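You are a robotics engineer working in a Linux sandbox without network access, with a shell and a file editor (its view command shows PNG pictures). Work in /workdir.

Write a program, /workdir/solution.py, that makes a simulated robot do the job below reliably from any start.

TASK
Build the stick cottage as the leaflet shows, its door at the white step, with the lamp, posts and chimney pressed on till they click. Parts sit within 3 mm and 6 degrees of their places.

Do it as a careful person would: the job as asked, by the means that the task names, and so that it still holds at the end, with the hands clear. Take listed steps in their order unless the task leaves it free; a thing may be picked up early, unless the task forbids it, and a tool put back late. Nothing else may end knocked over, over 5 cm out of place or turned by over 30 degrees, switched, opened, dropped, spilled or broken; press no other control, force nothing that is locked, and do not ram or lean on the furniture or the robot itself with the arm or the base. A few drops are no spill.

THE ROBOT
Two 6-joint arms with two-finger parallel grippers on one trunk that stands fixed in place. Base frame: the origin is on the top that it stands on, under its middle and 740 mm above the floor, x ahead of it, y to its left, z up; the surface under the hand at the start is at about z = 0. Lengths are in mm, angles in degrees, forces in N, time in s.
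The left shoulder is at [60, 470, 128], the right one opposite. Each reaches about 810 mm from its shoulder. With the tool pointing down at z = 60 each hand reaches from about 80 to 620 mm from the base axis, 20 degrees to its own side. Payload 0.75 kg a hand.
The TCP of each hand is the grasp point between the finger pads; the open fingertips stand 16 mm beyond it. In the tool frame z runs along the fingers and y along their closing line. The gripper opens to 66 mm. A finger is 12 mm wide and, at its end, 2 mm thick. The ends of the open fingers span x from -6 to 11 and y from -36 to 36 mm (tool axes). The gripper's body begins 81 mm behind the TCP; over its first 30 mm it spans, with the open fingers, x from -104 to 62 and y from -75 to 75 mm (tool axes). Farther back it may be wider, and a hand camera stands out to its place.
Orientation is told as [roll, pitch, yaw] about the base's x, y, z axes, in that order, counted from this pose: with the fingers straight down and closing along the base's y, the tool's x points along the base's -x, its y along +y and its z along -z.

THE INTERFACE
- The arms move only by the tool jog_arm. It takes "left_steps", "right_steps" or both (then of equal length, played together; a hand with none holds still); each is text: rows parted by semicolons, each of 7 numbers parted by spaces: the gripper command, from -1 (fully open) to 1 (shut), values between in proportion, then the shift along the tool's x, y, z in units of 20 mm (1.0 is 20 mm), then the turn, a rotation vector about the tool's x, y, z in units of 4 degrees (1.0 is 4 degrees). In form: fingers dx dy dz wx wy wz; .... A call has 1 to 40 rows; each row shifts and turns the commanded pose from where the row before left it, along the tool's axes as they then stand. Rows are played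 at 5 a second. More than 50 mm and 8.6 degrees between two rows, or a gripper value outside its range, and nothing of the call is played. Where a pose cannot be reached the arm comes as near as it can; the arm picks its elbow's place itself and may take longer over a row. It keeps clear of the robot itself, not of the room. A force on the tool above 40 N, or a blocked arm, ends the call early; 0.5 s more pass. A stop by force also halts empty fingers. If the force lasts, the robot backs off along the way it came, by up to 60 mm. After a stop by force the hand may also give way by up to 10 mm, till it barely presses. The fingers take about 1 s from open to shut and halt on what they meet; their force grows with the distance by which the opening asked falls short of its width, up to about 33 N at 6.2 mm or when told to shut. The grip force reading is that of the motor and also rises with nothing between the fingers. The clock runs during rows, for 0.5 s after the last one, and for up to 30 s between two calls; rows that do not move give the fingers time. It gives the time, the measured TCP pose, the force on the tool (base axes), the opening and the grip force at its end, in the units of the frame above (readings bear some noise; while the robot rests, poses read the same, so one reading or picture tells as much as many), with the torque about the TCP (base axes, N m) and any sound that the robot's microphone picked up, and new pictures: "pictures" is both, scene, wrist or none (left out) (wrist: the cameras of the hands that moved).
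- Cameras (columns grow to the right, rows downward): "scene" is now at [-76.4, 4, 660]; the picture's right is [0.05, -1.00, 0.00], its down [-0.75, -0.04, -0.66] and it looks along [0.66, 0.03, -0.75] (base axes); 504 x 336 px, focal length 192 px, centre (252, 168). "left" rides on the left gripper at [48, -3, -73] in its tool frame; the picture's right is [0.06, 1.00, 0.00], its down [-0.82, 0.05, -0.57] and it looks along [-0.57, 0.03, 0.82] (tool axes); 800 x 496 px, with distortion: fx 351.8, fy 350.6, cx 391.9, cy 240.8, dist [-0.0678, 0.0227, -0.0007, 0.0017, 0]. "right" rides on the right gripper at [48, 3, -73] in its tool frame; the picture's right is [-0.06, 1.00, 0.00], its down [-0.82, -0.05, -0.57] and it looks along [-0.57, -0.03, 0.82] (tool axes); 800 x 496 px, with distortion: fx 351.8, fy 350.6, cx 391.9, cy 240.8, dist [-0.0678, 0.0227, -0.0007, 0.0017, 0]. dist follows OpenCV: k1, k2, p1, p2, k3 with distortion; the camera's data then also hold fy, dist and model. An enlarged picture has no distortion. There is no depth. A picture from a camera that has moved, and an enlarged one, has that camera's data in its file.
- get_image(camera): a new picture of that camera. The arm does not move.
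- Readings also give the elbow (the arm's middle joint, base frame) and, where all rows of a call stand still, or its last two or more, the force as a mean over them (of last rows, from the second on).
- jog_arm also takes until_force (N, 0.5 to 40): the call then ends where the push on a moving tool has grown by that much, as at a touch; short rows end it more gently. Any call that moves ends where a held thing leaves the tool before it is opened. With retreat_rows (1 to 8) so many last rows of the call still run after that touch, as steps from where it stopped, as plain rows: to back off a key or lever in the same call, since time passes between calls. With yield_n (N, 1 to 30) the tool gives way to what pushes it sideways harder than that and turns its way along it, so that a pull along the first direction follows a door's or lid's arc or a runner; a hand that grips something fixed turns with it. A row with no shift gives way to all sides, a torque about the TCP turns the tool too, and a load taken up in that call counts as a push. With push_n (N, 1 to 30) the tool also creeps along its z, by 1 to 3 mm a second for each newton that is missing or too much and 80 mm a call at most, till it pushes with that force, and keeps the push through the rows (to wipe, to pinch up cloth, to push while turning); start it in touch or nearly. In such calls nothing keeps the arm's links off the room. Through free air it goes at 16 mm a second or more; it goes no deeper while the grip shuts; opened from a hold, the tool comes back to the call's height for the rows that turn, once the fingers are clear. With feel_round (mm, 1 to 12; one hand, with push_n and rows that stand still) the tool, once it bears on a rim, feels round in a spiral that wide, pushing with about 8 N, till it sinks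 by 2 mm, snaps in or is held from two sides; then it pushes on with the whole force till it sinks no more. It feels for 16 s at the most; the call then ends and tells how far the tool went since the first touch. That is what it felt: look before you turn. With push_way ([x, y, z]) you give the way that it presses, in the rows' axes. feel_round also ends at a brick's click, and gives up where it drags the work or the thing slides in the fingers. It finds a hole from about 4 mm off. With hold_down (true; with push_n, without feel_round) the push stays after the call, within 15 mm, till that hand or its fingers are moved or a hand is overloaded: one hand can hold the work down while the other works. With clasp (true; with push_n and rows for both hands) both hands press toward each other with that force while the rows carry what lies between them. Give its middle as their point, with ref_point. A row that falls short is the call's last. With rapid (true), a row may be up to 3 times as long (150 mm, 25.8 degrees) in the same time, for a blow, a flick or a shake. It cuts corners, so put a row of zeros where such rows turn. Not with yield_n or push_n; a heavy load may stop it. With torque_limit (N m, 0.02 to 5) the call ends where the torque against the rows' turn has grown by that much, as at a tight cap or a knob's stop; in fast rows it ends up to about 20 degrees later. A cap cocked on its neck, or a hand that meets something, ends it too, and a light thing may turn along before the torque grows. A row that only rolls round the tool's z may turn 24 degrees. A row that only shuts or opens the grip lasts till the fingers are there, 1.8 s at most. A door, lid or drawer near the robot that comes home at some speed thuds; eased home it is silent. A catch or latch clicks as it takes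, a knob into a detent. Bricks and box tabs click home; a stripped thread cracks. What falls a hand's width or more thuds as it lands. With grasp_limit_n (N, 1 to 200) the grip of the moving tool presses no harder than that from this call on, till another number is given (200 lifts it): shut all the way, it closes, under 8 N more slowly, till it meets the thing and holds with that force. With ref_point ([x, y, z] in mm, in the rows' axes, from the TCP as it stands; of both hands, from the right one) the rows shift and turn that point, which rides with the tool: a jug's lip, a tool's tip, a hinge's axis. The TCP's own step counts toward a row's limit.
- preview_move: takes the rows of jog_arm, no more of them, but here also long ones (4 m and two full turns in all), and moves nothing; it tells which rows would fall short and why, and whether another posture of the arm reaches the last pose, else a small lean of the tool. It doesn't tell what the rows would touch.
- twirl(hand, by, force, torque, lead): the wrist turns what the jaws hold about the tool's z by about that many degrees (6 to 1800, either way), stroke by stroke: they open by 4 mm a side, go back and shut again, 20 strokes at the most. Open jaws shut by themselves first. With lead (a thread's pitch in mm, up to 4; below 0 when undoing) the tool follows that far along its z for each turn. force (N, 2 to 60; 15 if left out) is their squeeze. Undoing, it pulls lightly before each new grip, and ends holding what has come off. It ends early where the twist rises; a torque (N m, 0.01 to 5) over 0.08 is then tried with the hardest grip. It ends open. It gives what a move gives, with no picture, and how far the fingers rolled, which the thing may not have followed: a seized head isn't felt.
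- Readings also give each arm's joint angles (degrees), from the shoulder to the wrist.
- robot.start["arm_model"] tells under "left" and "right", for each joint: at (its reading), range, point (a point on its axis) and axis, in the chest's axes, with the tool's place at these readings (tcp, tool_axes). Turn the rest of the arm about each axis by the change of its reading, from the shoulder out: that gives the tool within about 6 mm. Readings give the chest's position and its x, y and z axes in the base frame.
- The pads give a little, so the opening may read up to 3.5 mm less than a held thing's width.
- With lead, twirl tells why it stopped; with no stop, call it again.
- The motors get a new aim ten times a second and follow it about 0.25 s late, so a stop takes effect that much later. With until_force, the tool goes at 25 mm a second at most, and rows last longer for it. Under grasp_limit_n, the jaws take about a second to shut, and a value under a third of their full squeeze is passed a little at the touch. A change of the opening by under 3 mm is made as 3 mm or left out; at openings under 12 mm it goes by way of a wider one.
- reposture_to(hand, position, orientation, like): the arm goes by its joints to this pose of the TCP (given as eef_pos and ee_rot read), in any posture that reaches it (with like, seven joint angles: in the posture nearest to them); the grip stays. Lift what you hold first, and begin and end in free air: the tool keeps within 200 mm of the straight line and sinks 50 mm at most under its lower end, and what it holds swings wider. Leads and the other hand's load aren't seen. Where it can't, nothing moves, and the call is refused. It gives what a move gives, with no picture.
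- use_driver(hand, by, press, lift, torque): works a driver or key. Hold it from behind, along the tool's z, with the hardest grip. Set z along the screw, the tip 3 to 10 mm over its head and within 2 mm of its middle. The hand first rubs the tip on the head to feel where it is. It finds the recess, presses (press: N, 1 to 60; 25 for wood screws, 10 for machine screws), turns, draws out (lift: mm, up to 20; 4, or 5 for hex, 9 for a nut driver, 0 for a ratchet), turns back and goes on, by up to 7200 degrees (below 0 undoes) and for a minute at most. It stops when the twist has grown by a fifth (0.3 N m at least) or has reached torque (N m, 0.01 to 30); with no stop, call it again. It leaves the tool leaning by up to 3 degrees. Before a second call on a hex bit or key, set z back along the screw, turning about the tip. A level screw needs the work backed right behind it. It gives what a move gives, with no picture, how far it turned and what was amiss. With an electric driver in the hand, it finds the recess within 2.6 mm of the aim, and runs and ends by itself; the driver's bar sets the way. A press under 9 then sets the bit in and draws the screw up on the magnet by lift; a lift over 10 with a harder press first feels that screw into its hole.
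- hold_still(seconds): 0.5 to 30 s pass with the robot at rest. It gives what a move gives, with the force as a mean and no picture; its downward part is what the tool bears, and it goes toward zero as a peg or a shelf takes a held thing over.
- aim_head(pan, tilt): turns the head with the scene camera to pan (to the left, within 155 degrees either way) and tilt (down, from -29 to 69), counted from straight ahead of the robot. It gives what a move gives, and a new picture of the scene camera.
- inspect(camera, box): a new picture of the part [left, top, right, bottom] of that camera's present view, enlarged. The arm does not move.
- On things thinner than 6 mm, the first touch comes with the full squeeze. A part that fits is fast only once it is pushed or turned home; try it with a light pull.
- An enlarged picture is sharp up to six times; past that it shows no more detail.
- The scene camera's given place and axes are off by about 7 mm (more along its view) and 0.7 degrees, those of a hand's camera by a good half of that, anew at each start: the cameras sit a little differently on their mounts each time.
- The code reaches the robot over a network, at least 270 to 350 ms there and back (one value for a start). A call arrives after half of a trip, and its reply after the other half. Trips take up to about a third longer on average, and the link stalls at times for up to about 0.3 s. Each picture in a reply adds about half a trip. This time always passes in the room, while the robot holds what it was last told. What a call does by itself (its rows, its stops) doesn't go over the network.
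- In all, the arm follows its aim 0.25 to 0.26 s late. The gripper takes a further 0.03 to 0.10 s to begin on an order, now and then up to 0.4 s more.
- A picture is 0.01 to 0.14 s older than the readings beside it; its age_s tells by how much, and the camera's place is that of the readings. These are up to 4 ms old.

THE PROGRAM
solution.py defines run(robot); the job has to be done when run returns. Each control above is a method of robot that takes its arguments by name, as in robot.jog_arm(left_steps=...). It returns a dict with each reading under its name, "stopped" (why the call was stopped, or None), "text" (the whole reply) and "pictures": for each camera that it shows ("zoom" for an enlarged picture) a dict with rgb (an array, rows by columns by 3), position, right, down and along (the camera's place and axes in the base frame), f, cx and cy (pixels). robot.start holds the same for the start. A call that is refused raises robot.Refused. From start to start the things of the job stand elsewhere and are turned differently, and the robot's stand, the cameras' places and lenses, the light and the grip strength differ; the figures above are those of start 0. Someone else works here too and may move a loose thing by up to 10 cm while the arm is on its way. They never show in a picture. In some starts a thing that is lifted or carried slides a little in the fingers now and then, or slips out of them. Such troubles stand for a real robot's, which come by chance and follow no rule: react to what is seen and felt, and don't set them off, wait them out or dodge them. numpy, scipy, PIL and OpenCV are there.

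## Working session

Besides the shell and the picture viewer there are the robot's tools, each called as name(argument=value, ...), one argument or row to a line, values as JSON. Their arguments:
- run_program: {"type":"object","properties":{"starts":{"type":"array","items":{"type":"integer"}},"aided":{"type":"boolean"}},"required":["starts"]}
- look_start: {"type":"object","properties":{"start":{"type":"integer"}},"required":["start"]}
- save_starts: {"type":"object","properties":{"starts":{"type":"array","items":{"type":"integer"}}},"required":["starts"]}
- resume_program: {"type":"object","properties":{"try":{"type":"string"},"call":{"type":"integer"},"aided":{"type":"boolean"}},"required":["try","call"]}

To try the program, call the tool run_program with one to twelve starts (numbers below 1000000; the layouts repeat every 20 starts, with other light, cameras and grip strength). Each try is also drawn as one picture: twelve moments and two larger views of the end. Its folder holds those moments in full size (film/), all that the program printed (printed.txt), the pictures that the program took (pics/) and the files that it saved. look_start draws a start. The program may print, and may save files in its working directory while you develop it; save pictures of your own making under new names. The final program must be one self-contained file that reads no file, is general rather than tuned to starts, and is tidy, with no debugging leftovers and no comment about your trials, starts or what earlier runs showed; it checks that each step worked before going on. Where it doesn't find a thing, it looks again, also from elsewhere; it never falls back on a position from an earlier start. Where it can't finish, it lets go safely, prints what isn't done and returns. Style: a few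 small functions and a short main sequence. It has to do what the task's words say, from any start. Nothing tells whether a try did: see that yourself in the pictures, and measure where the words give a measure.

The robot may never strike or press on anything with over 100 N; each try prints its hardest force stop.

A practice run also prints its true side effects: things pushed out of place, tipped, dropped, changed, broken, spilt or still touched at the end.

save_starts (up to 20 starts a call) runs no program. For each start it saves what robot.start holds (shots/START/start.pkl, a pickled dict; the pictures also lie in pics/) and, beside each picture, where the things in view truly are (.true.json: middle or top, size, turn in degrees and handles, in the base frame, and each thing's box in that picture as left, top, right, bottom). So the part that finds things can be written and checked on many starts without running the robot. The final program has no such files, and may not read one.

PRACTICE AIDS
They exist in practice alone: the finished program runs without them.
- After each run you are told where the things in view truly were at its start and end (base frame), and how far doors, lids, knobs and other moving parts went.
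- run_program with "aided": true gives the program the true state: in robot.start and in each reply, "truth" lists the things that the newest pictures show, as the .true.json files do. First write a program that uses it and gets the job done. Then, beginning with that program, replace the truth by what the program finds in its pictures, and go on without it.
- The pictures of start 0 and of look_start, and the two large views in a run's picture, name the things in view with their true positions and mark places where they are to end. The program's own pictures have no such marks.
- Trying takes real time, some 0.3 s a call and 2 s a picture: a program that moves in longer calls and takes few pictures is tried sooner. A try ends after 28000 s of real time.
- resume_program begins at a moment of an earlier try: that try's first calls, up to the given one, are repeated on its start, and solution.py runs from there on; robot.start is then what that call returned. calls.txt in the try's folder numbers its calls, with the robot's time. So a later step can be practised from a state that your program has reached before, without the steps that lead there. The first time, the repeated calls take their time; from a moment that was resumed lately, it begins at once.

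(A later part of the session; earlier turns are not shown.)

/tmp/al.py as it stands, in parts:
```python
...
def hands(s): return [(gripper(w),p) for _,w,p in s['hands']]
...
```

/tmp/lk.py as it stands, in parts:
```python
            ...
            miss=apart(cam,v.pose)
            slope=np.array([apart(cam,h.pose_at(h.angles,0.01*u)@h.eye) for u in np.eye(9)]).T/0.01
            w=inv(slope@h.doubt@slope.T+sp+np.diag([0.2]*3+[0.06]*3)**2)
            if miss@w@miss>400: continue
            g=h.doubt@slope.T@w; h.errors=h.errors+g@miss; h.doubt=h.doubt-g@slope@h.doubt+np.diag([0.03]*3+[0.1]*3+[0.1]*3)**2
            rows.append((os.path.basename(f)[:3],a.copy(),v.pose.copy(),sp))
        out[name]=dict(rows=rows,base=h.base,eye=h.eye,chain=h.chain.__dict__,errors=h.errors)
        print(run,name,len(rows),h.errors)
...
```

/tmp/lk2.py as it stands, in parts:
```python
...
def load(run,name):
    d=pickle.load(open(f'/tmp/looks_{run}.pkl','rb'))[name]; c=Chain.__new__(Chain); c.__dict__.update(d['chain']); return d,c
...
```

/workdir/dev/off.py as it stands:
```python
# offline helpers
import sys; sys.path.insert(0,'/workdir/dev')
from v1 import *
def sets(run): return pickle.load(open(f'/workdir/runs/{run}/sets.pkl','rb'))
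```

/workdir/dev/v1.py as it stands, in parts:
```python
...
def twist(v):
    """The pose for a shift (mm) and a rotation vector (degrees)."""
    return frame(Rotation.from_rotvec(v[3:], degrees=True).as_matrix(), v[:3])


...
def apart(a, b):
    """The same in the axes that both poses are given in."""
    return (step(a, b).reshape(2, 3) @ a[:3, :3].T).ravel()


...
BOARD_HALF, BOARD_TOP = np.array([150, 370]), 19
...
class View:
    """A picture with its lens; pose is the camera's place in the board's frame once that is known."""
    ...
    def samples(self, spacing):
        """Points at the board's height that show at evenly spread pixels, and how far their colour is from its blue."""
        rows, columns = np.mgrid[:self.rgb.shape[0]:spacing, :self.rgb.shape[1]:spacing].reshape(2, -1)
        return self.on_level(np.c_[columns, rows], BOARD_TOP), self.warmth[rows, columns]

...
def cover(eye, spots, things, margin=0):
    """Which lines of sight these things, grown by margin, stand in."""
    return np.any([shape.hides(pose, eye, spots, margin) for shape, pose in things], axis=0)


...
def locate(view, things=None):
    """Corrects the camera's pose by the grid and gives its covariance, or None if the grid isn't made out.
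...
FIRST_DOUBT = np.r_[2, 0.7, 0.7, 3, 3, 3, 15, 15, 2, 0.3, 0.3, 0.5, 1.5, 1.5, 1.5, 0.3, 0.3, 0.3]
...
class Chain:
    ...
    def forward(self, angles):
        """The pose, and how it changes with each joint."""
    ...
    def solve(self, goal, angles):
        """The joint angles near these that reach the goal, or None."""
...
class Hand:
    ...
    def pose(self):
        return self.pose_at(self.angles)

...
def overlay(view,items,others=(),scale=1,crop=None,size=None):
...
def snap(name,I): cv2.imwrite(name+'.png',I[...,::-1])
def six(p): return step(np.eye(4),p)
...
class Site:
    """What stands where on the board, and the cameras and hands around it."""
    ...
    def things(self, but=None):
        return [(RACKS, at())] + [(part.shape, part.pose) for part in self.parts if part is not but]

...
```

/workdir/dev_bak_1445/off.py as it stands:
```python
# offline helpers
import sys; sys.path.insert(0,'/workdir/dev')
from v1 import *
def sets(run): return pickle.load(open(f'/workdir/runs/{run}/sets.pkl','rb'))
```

```bash
cd /workdir && sed -i 's/np.eye(9)/np.eye(18)/; s/+np.diag(\[0.03\]\*3+\[0.1\]\*3+\[0.1\]\*3)\*\*2/+np.diag([0.03]*3+[0.1]*3+[0.3]*3+[0]*9)**2/' /tmp/lk.py && sed -i "s/errors=h.errors)/errors=h.errors[:9])/" /tmp/lk.py && ./py /tmp/lk.py 040_start7 040_start8 040_start9 040_start10 && cat > /tmp/lb.py <<'E'
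exec(open('/tmp/lk2.py').read().split('RUNS=')[0])
run,name=sys.argv[1:3]
d,c=load(run,name); f=lambda a,e:twist(e[6:12])@d['base']@c.forward(a+e[:6])[0]@twist(e[12:])@d['eye']
e=np.r_[d['errors'],np.zeros(9)]; wt=np.ones(len(d['rows']))
for it in range(8):
    H=np.diag(FIRST_DOUBT**-2.);g=-e/FIRST_DOUBT**2;res=[]
    for w,(n,a,p,sp) in zip(wt,d['rows']):
        cam=f(a,e); A=np.array([apart(cam,f(a,e+.01*u)) for u in np.eye(18)]).T/.01; m=apart(cam,p); W=inv(sp+np.diag([.1]*3+[.03]*3)**2)
        H+=w*A.T@W@A;g+=w*A.T@W@m;res.append((m,m@W@m))
    e=e+np.linalg.solve(H,g)
    if it>1: wt=np.array([1/(1+x/20) for _,x in res])
print(e)
for (n,a,p,sp),(m,x) in list(zip(d['rows'],res))[:int(sys.argv[3])]: print(n,a.round(0),m,round(x))
print('chi',np.percentile([x for _,x in res],[50,90,100]))
E
./py /tmp/lb.py 040_start8 left 22; ./py /tmp/lb.py 040_start8 right 6;./py /tmp/lb.py 040_start10 left 8; ./py /tmp/lb.py 040_start9 left 3
```

```text
040_start7 left 47 [-1.07 -0.33  0.03  3.77  0.59  1.64  6.69  5.59  0.59 -0.23  0.28 -0.02  1.18  0.64 -0.22  0.05 -0.29 -0.02]
040_start7 right 41 [-0.57 -0.37 -0.13  1.28  1.61 -1.59  5.3   3.58 -0.47  0.14  0.48  0.02  0.42 -0.36 -0.16  0.05 -0.17 -0.01]
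040_start8 left 47 [-0.66  0.14 -0.04  3.06 -1.19  1.59 -4.    2.74  1.06 -0.16 -0.22  0.07  0.28 -1.06 -0.39 -0.16 -0.17 -0.02]
040_start8 right 42 [ 0.61 -0.2  -0.31 -2.82  2.79 -3.83  1.95  1.   -2.97 -0.2   0.3   0.05 -0.39  0.2   0.5  -0.09  0.15 -0.04]
040_start9 left 51 [-1.89  0.19  0.13  4.08  2.48  0.46  9.41 -5.62  1.58 -0.27 -0.32  0.07  1.23  0.21 -1.07 -0.13 -0.36 -0.  ]
040_start9 right 53 [-0.12  0.31  0.03  1.8   1.06 -0.89 10.05 -7.87  1.35  0.01 -0.37  0.14  0.12 -0.36 -0.75 -0.01 -0.13 -0.01]
040_start10 left 49 [-0.23  0.1  -0.52 -1.43 -2.3   0.19 -8.01  9.15  1.1   0.03  0.15  0.06  5.42  0.82 -5.96 -0.1   0.28 -0.01]
040_start10 right 42 [ 1.47 -0.03 -0.07 -3.18  1.   -4.67 12.19 11.81 -1.31 -0.15  0.05  0.14 -0.48 -0.    0.35  0.06 -0.02 -0.05]
[-0.68  0.25 -0.07  3.04 -1.15  1.6  -3.79  2.61  2.9  -0.21 -0.25  0.07  0.49 -1.21  0.7  -0.15 -0.17 -0.01]
000 [ 64.  42.  25.   0. 114.  63.] [ 0.24  0.24  0.1  -0.04  0.06  0.03] 2
001 [ 64.  42.  26.   0. 113.  63.] [ 0.12  0.3  -0.12 -0.03  0.04  0.05] 5
006 [ 35. -19. 122.  16.  66. -64.] [-0.27 -0.04 -0.07 -0.08 -0.09 -0.  ] 6
007 [ 35. -19. 122.  16.  66. -64.] [-0.13  0.03 -0.04 -0.08 -0.08 -0.01] 6
065 [ 52.  12.  94.   8.  65. -44.] [-0.03  0.02 -0.14 -0.04 -0.01 -0.  ] 1
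070 [ 52.  14.  99.   9.  57. -46.] [-0.16  0.24 -0.11 -0.03 -0.01 -0.  ] 4
072 [ 52.  14.  99.   9.  57. -46.] [-0.12 -0.22  0.06  0.01 -0.01 -0.  ] 3
078 [ 64.  44.  45.   3.  78. -29.] [-0.03 -0.02 -0.1   0.03 -0.    0.03] 2
088 [ 64.  43.  46.   4.  78. -31.] [-0.05  0.03  0.13  0.02  0.01  0.02] 1
094 [ 64.  44.  48.   4.  76. -32.] [-0.   -0.05 -0.09  0.02 -0.    0.04] 2
102 [ 63.  41.  45.   3.  83. -32.] [-0.08 -0.05  0.    0.06  0.02  0.02] 2
108 [ 66.   8.  98.  -1.  71. -27.] [-0.01 -0.    0.15  0.02 -0.03 -0.02] 2
112 [ 66.  11. 102.  -0.  64. -28.] [-0.06  0.02 -0.16  0.03  0.01  0.01] 3
114 [ 66.  11. 102.  -0.  63. -28.] [-0.01  0.19 -0.1   0.    0.   -0.02] 3
119 [ 74.  46.  42.  -1.  89. -20.] [-0.05  0.05 -0.11  0.02  0.01  0.04] 3
128 [ 74.  45.  42.  -2.  90. -20.] [ 0.07  0.02 -0.08 -0.01  0.02  0.03] 2
134 [ 74.  45.  45.  -1.  87. -20.] [ 0.12 -0.1   0.12 -0.   -0.01  0.01] 3
142 [ 73.  44.  37.  -1.  95. -21.] [ 0.06 -0.07 -0.17  0.01  0.05  0.03] 4
148 [52. 10. 95. -3. 75. 49.] [ 0.18  0.25  0.27 -0.04  0.04 -0.01] 5
151 [ 52.  13. 100.  -3.  68.  49.] [-0.12 -0.02 -0.19 -0.01 -0.02  0.  ] 3
153 [ 52.  13. 100.  -3.  68.  49.] [-0.13 -0.06 -0.18 -0.01 -0.03 -0.  ] 3
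158 [61. 35. 61. -3. 86. 58.] [-0.04 -0.12 -0.06  0.   -0.01 -0.01] 1
chi [2.67 5.46 8.17]
[ 0.6  -0.27 -0.27 -2.77  2.81 -3.8   2.08  0.66 -3.61 -0.28  0.34  0.06 -0.56  0.37  0.49 -0.07  0.15 -0.04]
000 [39.  2. 87. -0. 92. 39.] [-0.6   0.32 -0.09 -0.01 -0.15 -0.01] 2
002 [39.  2. 87. -0. 92. 39.] [-0.31  0.49 -0.29 -0.02 -0.13  0.  ] 7
011 [ 25. -26. 129.  22.  66. -66.] [ 0.3  -0.13 -0.21  0.02 -0.03  0.04] 7
012 [ 25. -26. 129.  22.  66. -66.] [ 0.31 -0.03 -0.14  0.01 -0.04  0.03] 7
018 [ 69.  -1. 120.   3.  58.  73.] [ 0.03  0.03  0.26 -0.03  0.    0.  ] 6
027 [ 69.   3. 123.   2.  51.  74.] [-0.05 -0.28  0.32 -0.03  0.02  0.  ] 17
chi [ 4.78  7.27 21.84]
[-0.2   0.1  -0.59 -1.43 -2.25  0.24 -8.41  8.71 -2.03  0.04  0.2   0.04  5.06  1.18 -8.7  -0.13  0.28 -0.  ]
000 [ 56.  39.  30.   0. 112.  55.] [-0.01  0.25  0.14  0.02 -0.   -0.04] 4
001 [ 56.  39.  30.  -0. 112.  55.] [ 0.21  0.34  0.27 -0.01  0.03 -0.04] 5
006 [ 27. -10. 115.  20.  67. -69.] [-0.11  0.01 -0.02  0.   -0.05  0.03] 1
007 [ 27. -10. 115.  20.  67. -69.] [-0.04 -0.02  0.02 -0.01 -0.05  0.01] 1
061 [ 43.  16.  93.  24.  59. -58.] [-0.32  0.23  0.07 -0.01 -0.04  0.01] 4
067 [ 43.  18.  98.  26.  52. -61.] [-0.06  0.08 -0.25 -0.02  0.01  0.02] 4
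069 [ 43.  18.  98.  26.  52. -61.] [ 0.02  0.13 -0.17 -0.01 -0.01  0.02] 3
075 [ 55.  45.  50.  19.  68. -38.] [-0.15 -0.14 -0.11 -0.    0.02 -0.02] 5
chi [2.62 5.1  8.31]
[-1.86  0.23  0.16  4.08  2.51  0.44  9.78 -5.39  2.88 -0.32 -0.36  0.06  1.33  0.05 -0.1  -0.17 -0.34 -0.  ]
000 [50.  3. 81.  0. 97. 49.] [ 0.09  0.18 -0.01 -0.01 -0.01  0.02] 2
001 [50.  4. 81.  0. 97. 49.] [ 0.18  0.19  0.01 -0.01 -0.01  0.02] 2
006 [ 12. -20. 124.  17.  70. -86.] [-0.14 -0.2   0.19  0.05 -0.    0.08] 3
chi [ 2.25  5.16 10.66]
```

```bash
cd /workdir && cat > /tmp/s11.py <<'E'
exec(open('/workdir/dev/off.py').read())
import json
from PIL import Image
st=pickle.load(open("/workdir/shots/11/start.pkl",'rb'))
class R: start=st
site=Site(R); h=site.hands['left']; print(six(inv(h.base)))
f='/workdir/runs/040_start11/pics/001_left.json'; pic=json.load(open(f)); pic['rgb']=np.array(Image.open(f[:-4]+'png').convert('RGB'))
v=View(pic,h.pose@h.eye); p0=v.pose.copy(); locate(v,site.things()); print(apart(p0,v.pose),v.share)
I=overlay(v,site.things()); snap('/tmp/v',np.vstack([I,(v.blue[...,None]*np.array([255,255,255])).astype(np.uint8)]))
spots,warmth=v.samples(14)
for j in range(-2,3):
    print([int(np.sum((abs((b:=spots[warmth<.15]+[i*20,j*20,0])[:,:2])>BOARD_HALF).any(1)|cover(v.pose[:3,3]+[i*20,j*20,0],b,site.things()))) for i in range(-2,3)])
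E
./py /tmp/s11.py
```

```text
[369.45  34.72   0.     0.     0.    -0.69]
[-0.36  5.28 10.15 -0.19 -1.84 -0.36] 0.9869604316546763
[131, 132, 120, 183, 225]
[104, 86, 69, 139, 177]
[87, 49, 0, 85, 137]
[115, 101, 87, 138, 166]
[128, 134, 150, 192, 202]
```

View /tmp/v.png

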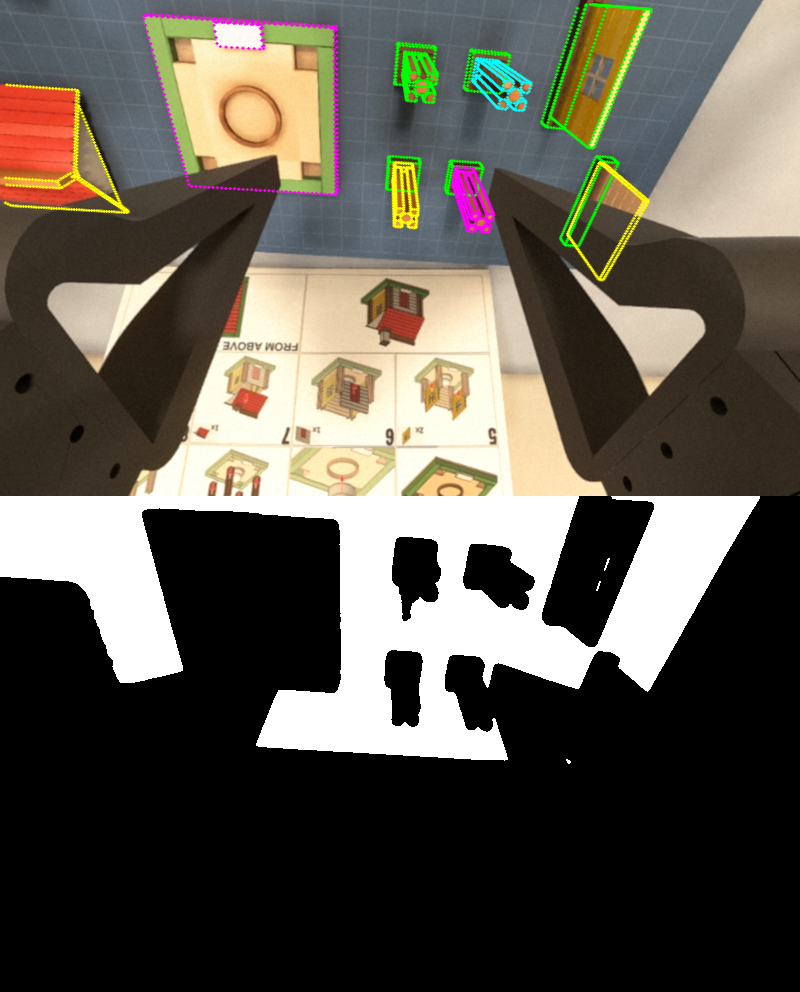

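```bash
cd /workdir; ls; wc -l dev/p*.py dev/hooks.py; cat mk; cat dev/p1_geometry.py dev/p2_shapes.py
```

```text
dev
dev_bak_0930
dev_bak_1445
lg
mk
pics
py
runs
shots
solution.py
start0
   59 dev/p1_geometry.py
   66 dev/p2_shapes.py
  266 dev/p3_vision.py
  250 dev/p4_hand.py
  197 dev/p5_site.py
  244 dev/p6_job.py
    4 dev/pic.py
   16 dev/plot.py
   75 dev/hooks.py
 1177 total
#!/bin/bash
cd /workdir/dev; cat p1_geometry.py p2_shapes.py p3_vision.py p4_hand.py hooks.py p5_site.py p6_job.py > v1.py; cat v1.py "$@" > ../solution.py
"""Builds the stick cottage: lamp, four posts, four walls, roof and chimney, in the leaflet's order.

All places are in the frame of the craft board (origin under its middle, x away from the robot, z up
from the table). The cameras find their own place from the grid printed on the board, and the parts
are measured by fitting their edges in the pictures.
"""
from contextlib import suppress
from functools import cache

import cv2
import numpy as np
from numpy.linalg import inv, norm
from scipy.signal import fftconvolve
from scipy.spatial import ConvexHull
from scipy.spatial.transform import Rotation


# ---------------------------------------------------------------- poses

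def frame(turn=np.eye(3), place=(0, 0, 0)):
    pose = np.eye(4)
    pose[:3, :3], pose[:3, 3] = turn, place
    return pose


def twist(v):
    """The pose for a shift (mm) and a rotation vector (degrees)."""
    return frame(Rotation.from_rotvec(v[3:], degrees=True).as_matrix(), v[:3])


def at(x=0, y=0, z=0, yaw=0):
    return twist([x, y, z, 0, 0, yaw])


def step(a, b):
    """The shift and rotation vector that lead from pose a to pose b, in a's axes."""
    d = inv(a) @ b
    return np.r_[d[:3, 3], Rotation.from_matrix(d[:3, :3]).as_rotvec(degrees=True)]


def apart(a, b):
    """The same in the axes that both poses are given in."""
    return (step(a, b).reshape(2, 3) @ a[:3, :3].T).ravel()


def shifted(pose, change):
    """The pose shifted, and turned about its own origin, along the axes that it is given in."""
    return frame(twist(change)[:3, :3] @ pose[:3, :3], pose[:3, 3] + change[:3])


def level(pose, z):
    """The pose stood upright at this height."""
    return at(*pose[:2, 3], z, np.degrees(np.arctan2(pose[1, 0], pose[0, 0])))


def moved(pose, points):
    return np.asarray(points) @ pose[:3, :3].T + pose[:3, 3]


# ---------------------------------------------------------------- shapes

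def block(x0, x1, y0, y1, z0, z1):
    return [[(x0, y0, z), (x1, y0, z), (x1, y1, z), (x0, y1, z)] for z in (z0, z1)]


def square(width, z0, z1, x=0, y=0):
    return block(x - width / 2, x + width / 2, y - width / 2, y + width / 2, z0, z1)


def drum(*rims):
    angles = np.radians(np.arange(0, 360, 12))
    return [[(r * np.cos(a), r * np.sin(a), z) for a in angles] for r, z in rims]


class Shape:
    """Convex solids, each spanned by two rims, with points spread along their edges."""

    def __init__(self, *solids, spacing=2.5):
        self.solids = solids = [np.array(s, float) for s in solids]
        self.corners = np.vstack([s.reshape(-1, 3) for s in solids])
        self.planes = [np.unique(ConvexHull(s.reshape(-1, 3)).equations.round(5), axis=0) for s in solids]
        edges = [(a, b) for s in solids for rim in s for a, b in zip(rim, np.roll(rim, 1, 0))]
        edges += [pair for s in solids if s.shape[1] <= 4 for pair in zip(*s)]
        points, tangents = [], []
        for a, b in edges:
            count = int(np.ceil(norm(b - a) / spacing))
            points += [a + (b - a) * (i + 0.5) / count for i in range(count)]
            tangents += [(b - a) / norm(b - a)] * count
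        self.points, self.tangents = np.array(points), np.array(tangents)

    def hides(self, pose, eye, points, margin=-0.2):
        """Which lines of sight from the eye to the points pass through the shape, grown by margin."""
        eye, points = moved(inv(pose), eye), moved(inv(pose), points)
        hidden = np.zeros(len(points), bool)
        for planes in self.planes:
            rate = (points - eye) @ planes[:, :3].T + 1e-9
            cross = (margin - planes[:, 3] - planes[:, :3] @ eye) / rate
            enter, leave = np.where(rate < 0, cross, 0).max(1), np.where(rate > 0, cross, 1).min(1)
            hidden |= (0 < enter) & (enter < np.minimum(leave, 1))
        return hidden

    def gap(self, pose, points):
        """About how far the nearest of the points is from the shape; below zero inside it."""
        points = moved(inv(pose), points)
        return min((points @ planes[:, :3].T + planes[:, 3]).max(1).min() for planes in self.planes)


BOARD_HALF, BOARD_TOP = np.array([150, 370]), 19
GRID_PITCH, GRID_PHASE = 20, np.array([0, 10])
POST_RACKS = [(45, 125), (-45, 125), (45, 180), (-45, 180)]
WALL_RACKS = [(62, 305), (-55, 245), (62, -315), (-55, -315)]
RACKS = Shape(*[square(27, 19, 31, x, y) for x, y in POST_RACKS],
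              *[block(x - 46, x + 46, y - 7.5, y + 7.5, 19, 31) for x, y in WALL_RACKS])
PLOT = Shape(square(132.2, 0, 13.8), block(-65.2, -50.1, -16, 16, 13.8, 17.6), spacing=4)
LAMP = Shape(drum((20.2, 0), (20.2, 15.3)), drum((17.3, 15.3), (11, 23.5)))
POST = Shape(square(16, 0.4, 9.6), square(8, 9.6, 79.3),
             *[square(5.5, 9.6, 79.3, x, y) for x in (-5.2, 5.2) for y in (-5.2, 5.2)])
WALL = Shape(block(-40.4, 40.4, -2, 2, 0, 70))
CHIMNEY = Shape(square(17.9, 0.2, 26), square(20.6, 26, 30), spacing=1.5)
ROOF = Shape(*[[[(side * 56.8, y, 9.5), (side * 55.7, y, 7.9), (0, y, 45), (0, y, 47.4)] for y in (-56.8, 56.8)]
               for side in (-1, 1)],
             [[(-52.5, y, 9.3), (52.5, y, 9.3), (0, y, 45.4)] for y in (-52.9, 52.9)],
             block(-3, 3, -19, 55.3, 41, 61), square(24, 35, 51, 0, -31), square(7.1, 51, 60, 0, -31))
```

```bash
cd /workdir; cat dev/p3_vision.py
```

```text
# ---------------------------------------------------------------- vision

class View:
    """A picture with its lens; pose is the camera's place in the board's frame once that is known."""

    def __init__(self, picture, pose=None):
        self.rgb = np.asarray(picture["rgb"], np.float32)
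        self.focal = picture["f"]
        self.lens = np.array([[self.focal, 0, picture["cx"]],
                              [0, picture.get("fy", self.focal), picture["cy"]], [0, 0, 1]], float)
        self.dist = np.array(picture.get("dist", np.zeros(5)), float)
        axes = np.array([picture["right"], picture["down"], picture["along"]]).T
        self.read = frame(Rotation.from_matrix(axes).as_matrix(), picture["position"])
        self.pose = self.read if pose is None else pose
        red, _, blue = cv2.split(cv2.GaussianBlur(self.rgb, (0, 0), 1.5))
        blueness = np.where(red < 200, np.log((blue + 8) / (red + 8)), -1)
        self.warmth = np.percentile(blueness, 98.5) - blueness
        self.blue = self.warmth < 0.15
        soft = cv2.GaussianBlur(np.sqrt(self.rgb + 10), (0, 0), 0.8)
        self.slopes = [cv2.Scharr(soft, -1, *axis) / 32 for axis in ((1, 0), (0, 1))]

    def pixels(self, points):
        """Where points of the board's frame show; those out of view lie far off the picture."""
        p = moved(inv(self.pose), points)
        x, y = np.clip(p[:, :2] / np.maximum(p[:, 2:], 1e-3), -1.6, 1.6).T
        k1, k2, p1, p2, k3 = self.dist
        r = x * x + y * y
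        gain = 1 + r * (k1 + r * (k2 + r * k3))
        bent = np.c_[x * gain + 2 * p1 * x * y + p2 * (r + 2 * x * x), y * gain + p1 * (r + 2 * y * y) + 2 * p2 * x * y]
        return bent * np.diag(self.lens)[:2] + self.lens[:2, 2]

    def rays(self, pixels):
        """Lines of sight in the camera's axes."""
        flat = cv2.undistortPointsIter(np.asarray(pixels, float).reshape(-1, 1, 2), self.lens, self.dist,
                                       None, None, (cv2.TERM_CRITERIA_COUNT, 12, 0)).reshape(-1, 2)
        return np.c_[flat, np.ones(len(flat))]

    def on_level(self, pixels, z):
        """The points at height z that show at these pixels."""
        ways = self.rays(pixels) @ self.pose[:3, :3].T
        return self.pose[:3, 3] + ways * (z - self.pose[2, 3]) / np.minimum(ways[:, 2:], -1e-3)

    def samples(self, spacing):
        """Points at the board's height that show at evenly spread pixels, and how far their colour is from its blue."""
        rows, columns = np.mgrid[:self.rgb.shape[0]:spacing, :self.rgb.shape[1]:spacing].reshape(2, -1)
        return self.on_level(np.c_[columns, rows], BOARD_TOP), self.warmth[rows, columns]

    def inside(self, pixels, border=4):
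        return ((pixels > border) & (pixels < np.array(self.rgb.shape[1::-1]) - 1 - border)).all(1)


def grid_pieces(view):
    """Pieces of the printed grid: rays to their points, the piece of each point, and the board axis
    that it runs along."""
    width = 1.4
    x = np.arange(-6, 7)
    bell = np.exp(-x * x / 2 / width ** 2) / (width * np.sqrt(2 * np.pi))
    kernels = [bell, bell * x / width ** 2, bell * (x * x - bell @ (x * x)) / width ** 4]
    grey = np.log(view.rgb.mean(2) + 10)
    gx, gy, xx, yy, xy = [cv2.sepFilter2D(grey, -1, kernels[i], kernels[j])
                          for i, j in ((1, 0), (0, 1), (2, 0), (0, 2), (1, 1))]
    unevenness = np.hypot((xx - yy) / 2, xy)
    ridge = np.maximum(unevenness - (xx + yy) / 2, 1e-9)
    angle = np.arctan2(2 * xy, xx - yy) / 2
    offset = (gy * np.cos(angle) - gx * np.sin(angle)) / ridge
    board = cv2.erode(view.blue.astype(np.uint8), np.ones((7, 7)), borderValue=0) > 0
    if board.sum() < 3000:
        return None
    line = board & (abs(offset) < 0.55) & (ridge > 0.4 * np.percentile(ridge[board], 95)) & (unevenness > 0.35 * ridge)
    rows, columns = np.nonzero(line)
    tangent = np.c_[np.cos(angle[line]), np.sin(angle[line])]
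    pixels = np.c_[columns, rows] + tangent[:, ::-1] * [-1, 1] * offset[line][:, None]
    rays = view.rays(pixels)
    normals = np.cross(rays, view.rays(pixels + tangent)) @ view.pose[:3, :3].T
    along = (abs(normals[:, 1]) < abs(normals[:, 0])).astype(int)
    piece = np.zeros(len(rays), int)
    for axis in (0, 1):
        spots = rows[along == axis], columns[along == axis]
        mask = np.zeros(line.shape, np.uint8)
        mask[spots] = 1
        piece[along == axis] = 2 * cv2.connectedComponents(cv2.dilate(mask, np.ones((2, 2))))[1][spots] + axis
    long = np.bincount(piece)[piece] >= 10
    return (rays[long], np.unique(piece[long], return_inverse=True)[1], along[long]) if long.sum() > 200 else None


def lock_on_grid(pose, rays, piece, along):
    """A rough camera pose, up to whole cells: its turn from the lines' directions, its height from their
    spacing and its place from their phase."""
    pose = pose.copy()
    moments = np.zeros((piece.max() + 1, 3, 3))
    np.add.at(moments, piece, rays[:, :, None] * rays[:, None, :])
    spread, axes = np.linalg.eigh(moments)
    ways = np.eye(3)[along[np.unique(piece, return_index=True)[1]]]
    trust = np.minimum(spread[:, 1] / np.percentile(spread[:, 1], 80), 1)
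    for scale in (0.2, 0.15, 0.1, 0.07, 0.05, 0.03, 0.03, 0.02, 0.02):
        normals = axes[:, :, 0] @ pose[:3, :3].T
        miss, slope = (normals * ways).sum(1), np.cross(normals, ways)
        weighted = slope.T * trust / (1 + (miss / scale) ** 2) ** 2
        turn = np.linalg.solve(weighted @ slope + 1e-3 * np.eye(3), -weighted @ miss)
        pose[:3, :3] = Rotation.from_rotvec(turn).as_matrix() @ pose[:3, :3]
    some = slice(None, None, len(rays) // 500 + 1)
    heights = (pose[2, 3] - BOARD_TOP) * np.linspace(0.85, 1.15, 61)
    found = []
    for tilt in np.mgrid[-3:4, -2:3].reshape(2, -1).T * 0.8:
        tilted = shifted(pose, np.r_[0, 0, 0, tilt, 0])
        sights = rays[some] @ tilted[:3, :3].T
        spots = (sights * np.eye(3)[1 - along[some]]).sum(1) / -sights[:, 2]
        waves = np.exp(2j * np.pi / GRID_PITCH * heights[:, None] * spots) @ np.eye(2)[1 - along[some]]
        best = abs(waves).sum(1).argmax()
        tilted[2, 3] = BOARD_TOP + heights[best]
        tilted[:2, 3] += wrapped(GRID_PHASE - np.angle(waves[best]) / 2 / np.pi * GRID_PITCH - pose[:2, 3])
        found.append((abs(waves[best]).sum(), tilted))
    return max(found, key=lambda each: each[0])[1]


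def wrapped(length):
    return (length + GRID_PITCH / 2) % GRID_PITCH - GRID_PITCH / 2


def settle_on_grid(pose, rays, along, focal):
    """The camera pose near this one that puts the points on the grid, the share of them that it does, and
    its covariance (mm and degrees, in the board's axes)."""
    across = np.eye(3)[1 - along]
    for scale in (5, 4, 3, 2, 1.5, 1, 1, 0.7, 0.7, 0.7):
        sights = rays @ pose[:3, :3].T
        depth = (BOARD_TOP - pose[2, 3]) / sights[:, 2]
        spots = sights * depth[:, None]
        slope = across - np.outer((sights * across).sum(1) / sights[:, 2], [0, 0, 1])
        in_pixels = focal / depth / norm(slope, axis=1)
        miss = wrapped(((spots + pose[:3, 3]) * across).sum(1) - GRID_PHASE[1 - along]) * in_pixels
        slope = np.c_[slope, np.radians(np.cross(spots, slope))] * in_pixels[:, None]
        weighted = slope.T / (1 + (miss / scale) ** 2) ** 2
        spread = inv(weighted @ slope + 1e-3 * np.eye(6))
        pose = shifted(pose, -spread @ weighted @ miss)
    share = min(np.mean(abs(miss[along == axis]) < 1) if (along == axis).sum() > 40 else 0 for axis in (0, 1))
    return pose, share, 10 * spread


def cover(eye, spots, things, margin=0):
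    """Which lines of sight these things, grown by margin, stand in."""
    return np.any([shape.hides(pose, eye, spots, margin) for shape, pose in things], axis=0)


def right_cell(view, things):
    """The shift by whole cells after which the blue in the picture lies where the board should be bare."""
    spots, warmth = view.samples(14)

    def wrongly_blue(shift):
        bare = spots[warmth < 0.15] + shift
        return np.sum((abs(bare[:, :2]) > BOARD_HALF).any(1) | cover(view.pose[:3, 3] + shift, bare, things)) + norm(shift) / 5

    return min((np.array([i, j, 0]) * GRID_PITCH for i in range(-2, 3) for j in range(-2, 3)), key=wrongly_blue)


def locate(view, things=None):
    """Corrects the camera's pose by the grid and gives its covariance, or None if the grid isn't made out.
    With things to go by, the pose may be some cells off beforehand."""
    pieces = grid_pieces(view)
    if pieces is None:
        return None
    rays, _, along = pieces
    pose, share, spread = settle_on_grid(view.pose, rays, along, view.focal)
    if things or share < 0.8:
        pose, share, spread = settle_on_grid(lock_on_grid(view.pose, *pieces), rays, along, view.focal)
    view.share = share  #dbg
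    if share < 0.8 or norm(step(view.pose, pose)[3:]) > 12:
        return None
    view.pose = pose
    if things:
        view.pose = at(*right_cell(view, things)) @ pose
    return spread


def enlarge(robot, camera, view, centre, radius):
    """An enlarged picture of the surroundings of a point, from the camera that took this view."""
    half = radius * view.focal / norm(centre - view.pose[:3, 3])
    size = np.array(view.rgb.shape[1::-1])
    half = np.minimum(half * size / size[1], size / 2)
    middle = np.clip(view.pixels([centre])[0], half, size - half)
    box = [int(edge) for edge in (*(middle - half), *(middle + half))]
    return View(robot.inspect(camera=camera, box=box)["pictures"]["zoom"], view.pose)


def edge_marks(view, shape, pose, pivot, others, reach):
    """For each visible edge point: how it moves across its edge (pixels per mm and degree about the pivot),
    and the offsets and strengths of the picture's edges that lie within reach (mm) of it."""
    points, eye = moved(pose, shape.points), view.pose[:3, 3]
    pixels = view.pixels(points)
    tangent = view.pixels(moved(pose, shape.points + shape.tangents)) - pixels
    scale = view.focal / norm(points - eye, axis=1)
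    seen = view.inside(pixels) & (norm(tangent, axis=1) > 0.12 * scale) & ~shape.hides(pose, eye, points)
    for other, place in others:
        seen &= ~other.hides(place, eye, points)
    if not seen.any():
        return np.zeros((0, 6)), np.zeros((0, 6)), np.zeros((0, 6))
    points, pixels, tangent = points[seen], pixels[seen], tangent[seen] / norm(tangent[seen], axis=1)[:, None]
    normal = tangent[:, ::-1] * [-1, 1]
    slope = np.array([((view.pixels(moved(pivot @ twist(0.1 * unit) @ inv(pivot), points)) - pixels) * normal).sum(1) / 0.1
                      for unit in np.eye(6)]).T
    span = int(np.clip(reach * scale[seen].mean(), 5, 40))
    path = (pixels[:, None] + np.arange(-span, span + 1)[:, None] * normal[:, None]).astype(np.float32)
    gx, gy = [cv2.remap(s, path[..., 0], path[..., 1], cv2.INTER_LINEAR) for s in view.slopes]
    across, lengthwise = [norm(gx * d[:, :1, None] + gy * d[:, 1:, None], axis=2) for d in (normal, tangent)]
    before, here, after = across[:, :-2], across[:, 1:-1], across[:, 2:]
    strength = np.maximum(here - 1.5 * lengthwise[:, 1:-1] - 0.05, 0) * ((here > before) & (here >= after))
    offset = np.arange(1 - span, span) + (before - after) / np.minimum(2 * (before - 2 * here + after), -1e-6)
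    best = np.argsort(-strength, axis=1)[:, :6]
    strength = np.take_along_axis(strength, best, 1)
    return slope, np.take_along_axis(offset, best, 1).clip(-span, span), strength / (strength + 0.4)


def fit(shape, pose, doubt, views, others=(), pivot=np.eye(4)):
    """Fits the shape's edges to the views. doubt is how far it may lie from pose (mm and degrees, along the
    axes of pivot, a frame on the shape). Gives the pose, and the share of its edges that were found there."""
    doubt, change, share = np.array(doubt, float), np.zeros(6), 0
    first = pose
    for tries, widths in ((80, (5, 3.5, 2.5, 1.8, 1.3, 1, 1)), (1, (1.5, 1, 0.8, 0.8)), (1, (1, 0.7, 0.7))):
        reach = 2 + (tries > 1) * 2 * (doubt[:3].max() + doubt[3:].max() / 2)
        marks = [edge_marks(view, shape, pose, pose @ pivot, others, reach) for view in views]
        slope, offset, strength = map(np.vstack, zip(*marks))
        if len(slope) < 12:
            return first, 0
        trials = np.random.default_rng(0).normal(size=(tries, 6)) * doubt * np.linspace(0, 1.3, tries)[:, None]
        for width in widths:
            match = strength * np.exp(-0.5 * ((offset - (trials @ slope.T)[..., None]) / width) ** 2)
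            total = match.sum(2) + 0.08
            weighted = slope.T * (match.sum(2) / total)[:, None] * 0.3 / width ** 2
            pull = ((match * offset).sum(2) / total) @ slope * 0.3 / width ** 2 - change / doubt ** 2
            trials = np.linalg.solve(weighted @ slope + np.diag(doubt ** -2), pull[..., None])[..., 0]
        best = (0.3 * np.log(total).sum(1) - 0.5 * (((trials + change) / doubt) ** 2).sum(1)).argmax()
        change, share = change + trials[best], np.mean(total[best] > 0.2)
        pose = pose @ pivot @ twist(trials[best]) @ inv(pivot)
    return pose, share


def evidence(view, others, spacing):
    """Spots on the board with 1 where something that is none of the others hides it, and -1 where it is bare."""
    spots, warmth = view.samples(spacing)
    unknown = (abs(spots[:, :2]) < BOARD_HALF - 4).all(1) & ~cover(view.pose[:3, 3], spots, others, 2.5)
    return spots, np.where(warmth < 0.15, -1, unknown & (warmth > 0.42))


def misfit(view, shape, pose, others):
    """The share of the picture around the shape that doesn't go with its outline."""
    spots, sign = evidence(view, others, 5)
    inner, outer, near = [shape.hides(pose, view.pose[:3, 3], spots, margin) for margin in (-1.5, 1.5, 8)]
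    return np.sum(inner & (sign < 0) | near & ~outer & (sign > 0)) / max(np.sum(near & (sign != 0)), 1)


def search(view, shape, poses, others):
    """Slides the shape's outline in each of the poses over what the others don't account for. Gives the poses
    shifted to where they cover most of it."""
    spacing = 2
    spots, sign = evidence(view, others, spacing)
    size = -(-np.array(view.rgb.shape[:2]) // spacing)
    found = []
    for pose in poses:
        for _ in range(2):
            outline = shape.hides(pose, view.pose[:3, 3], spots).reshape(size).astype(np.float32)
            match = fftconvolve(sign.reshape(size), outline[::-1, ::-1])
            shift = (np.unravel_index(match.argmax(), match.shape) - size + 1)[::-1] * spacing
            middle = moved(pose, shape.corners.mean(0))
            pose = at(*view.on_level(view.pixels([middle]) + shift, middle[2])[0] - middle) @ pose
        found.append((match.max(), pose))
    best = max(score for score, _ in found)
    return [pose for score, pose in found if score > max(0.85 * best, 10)]
```

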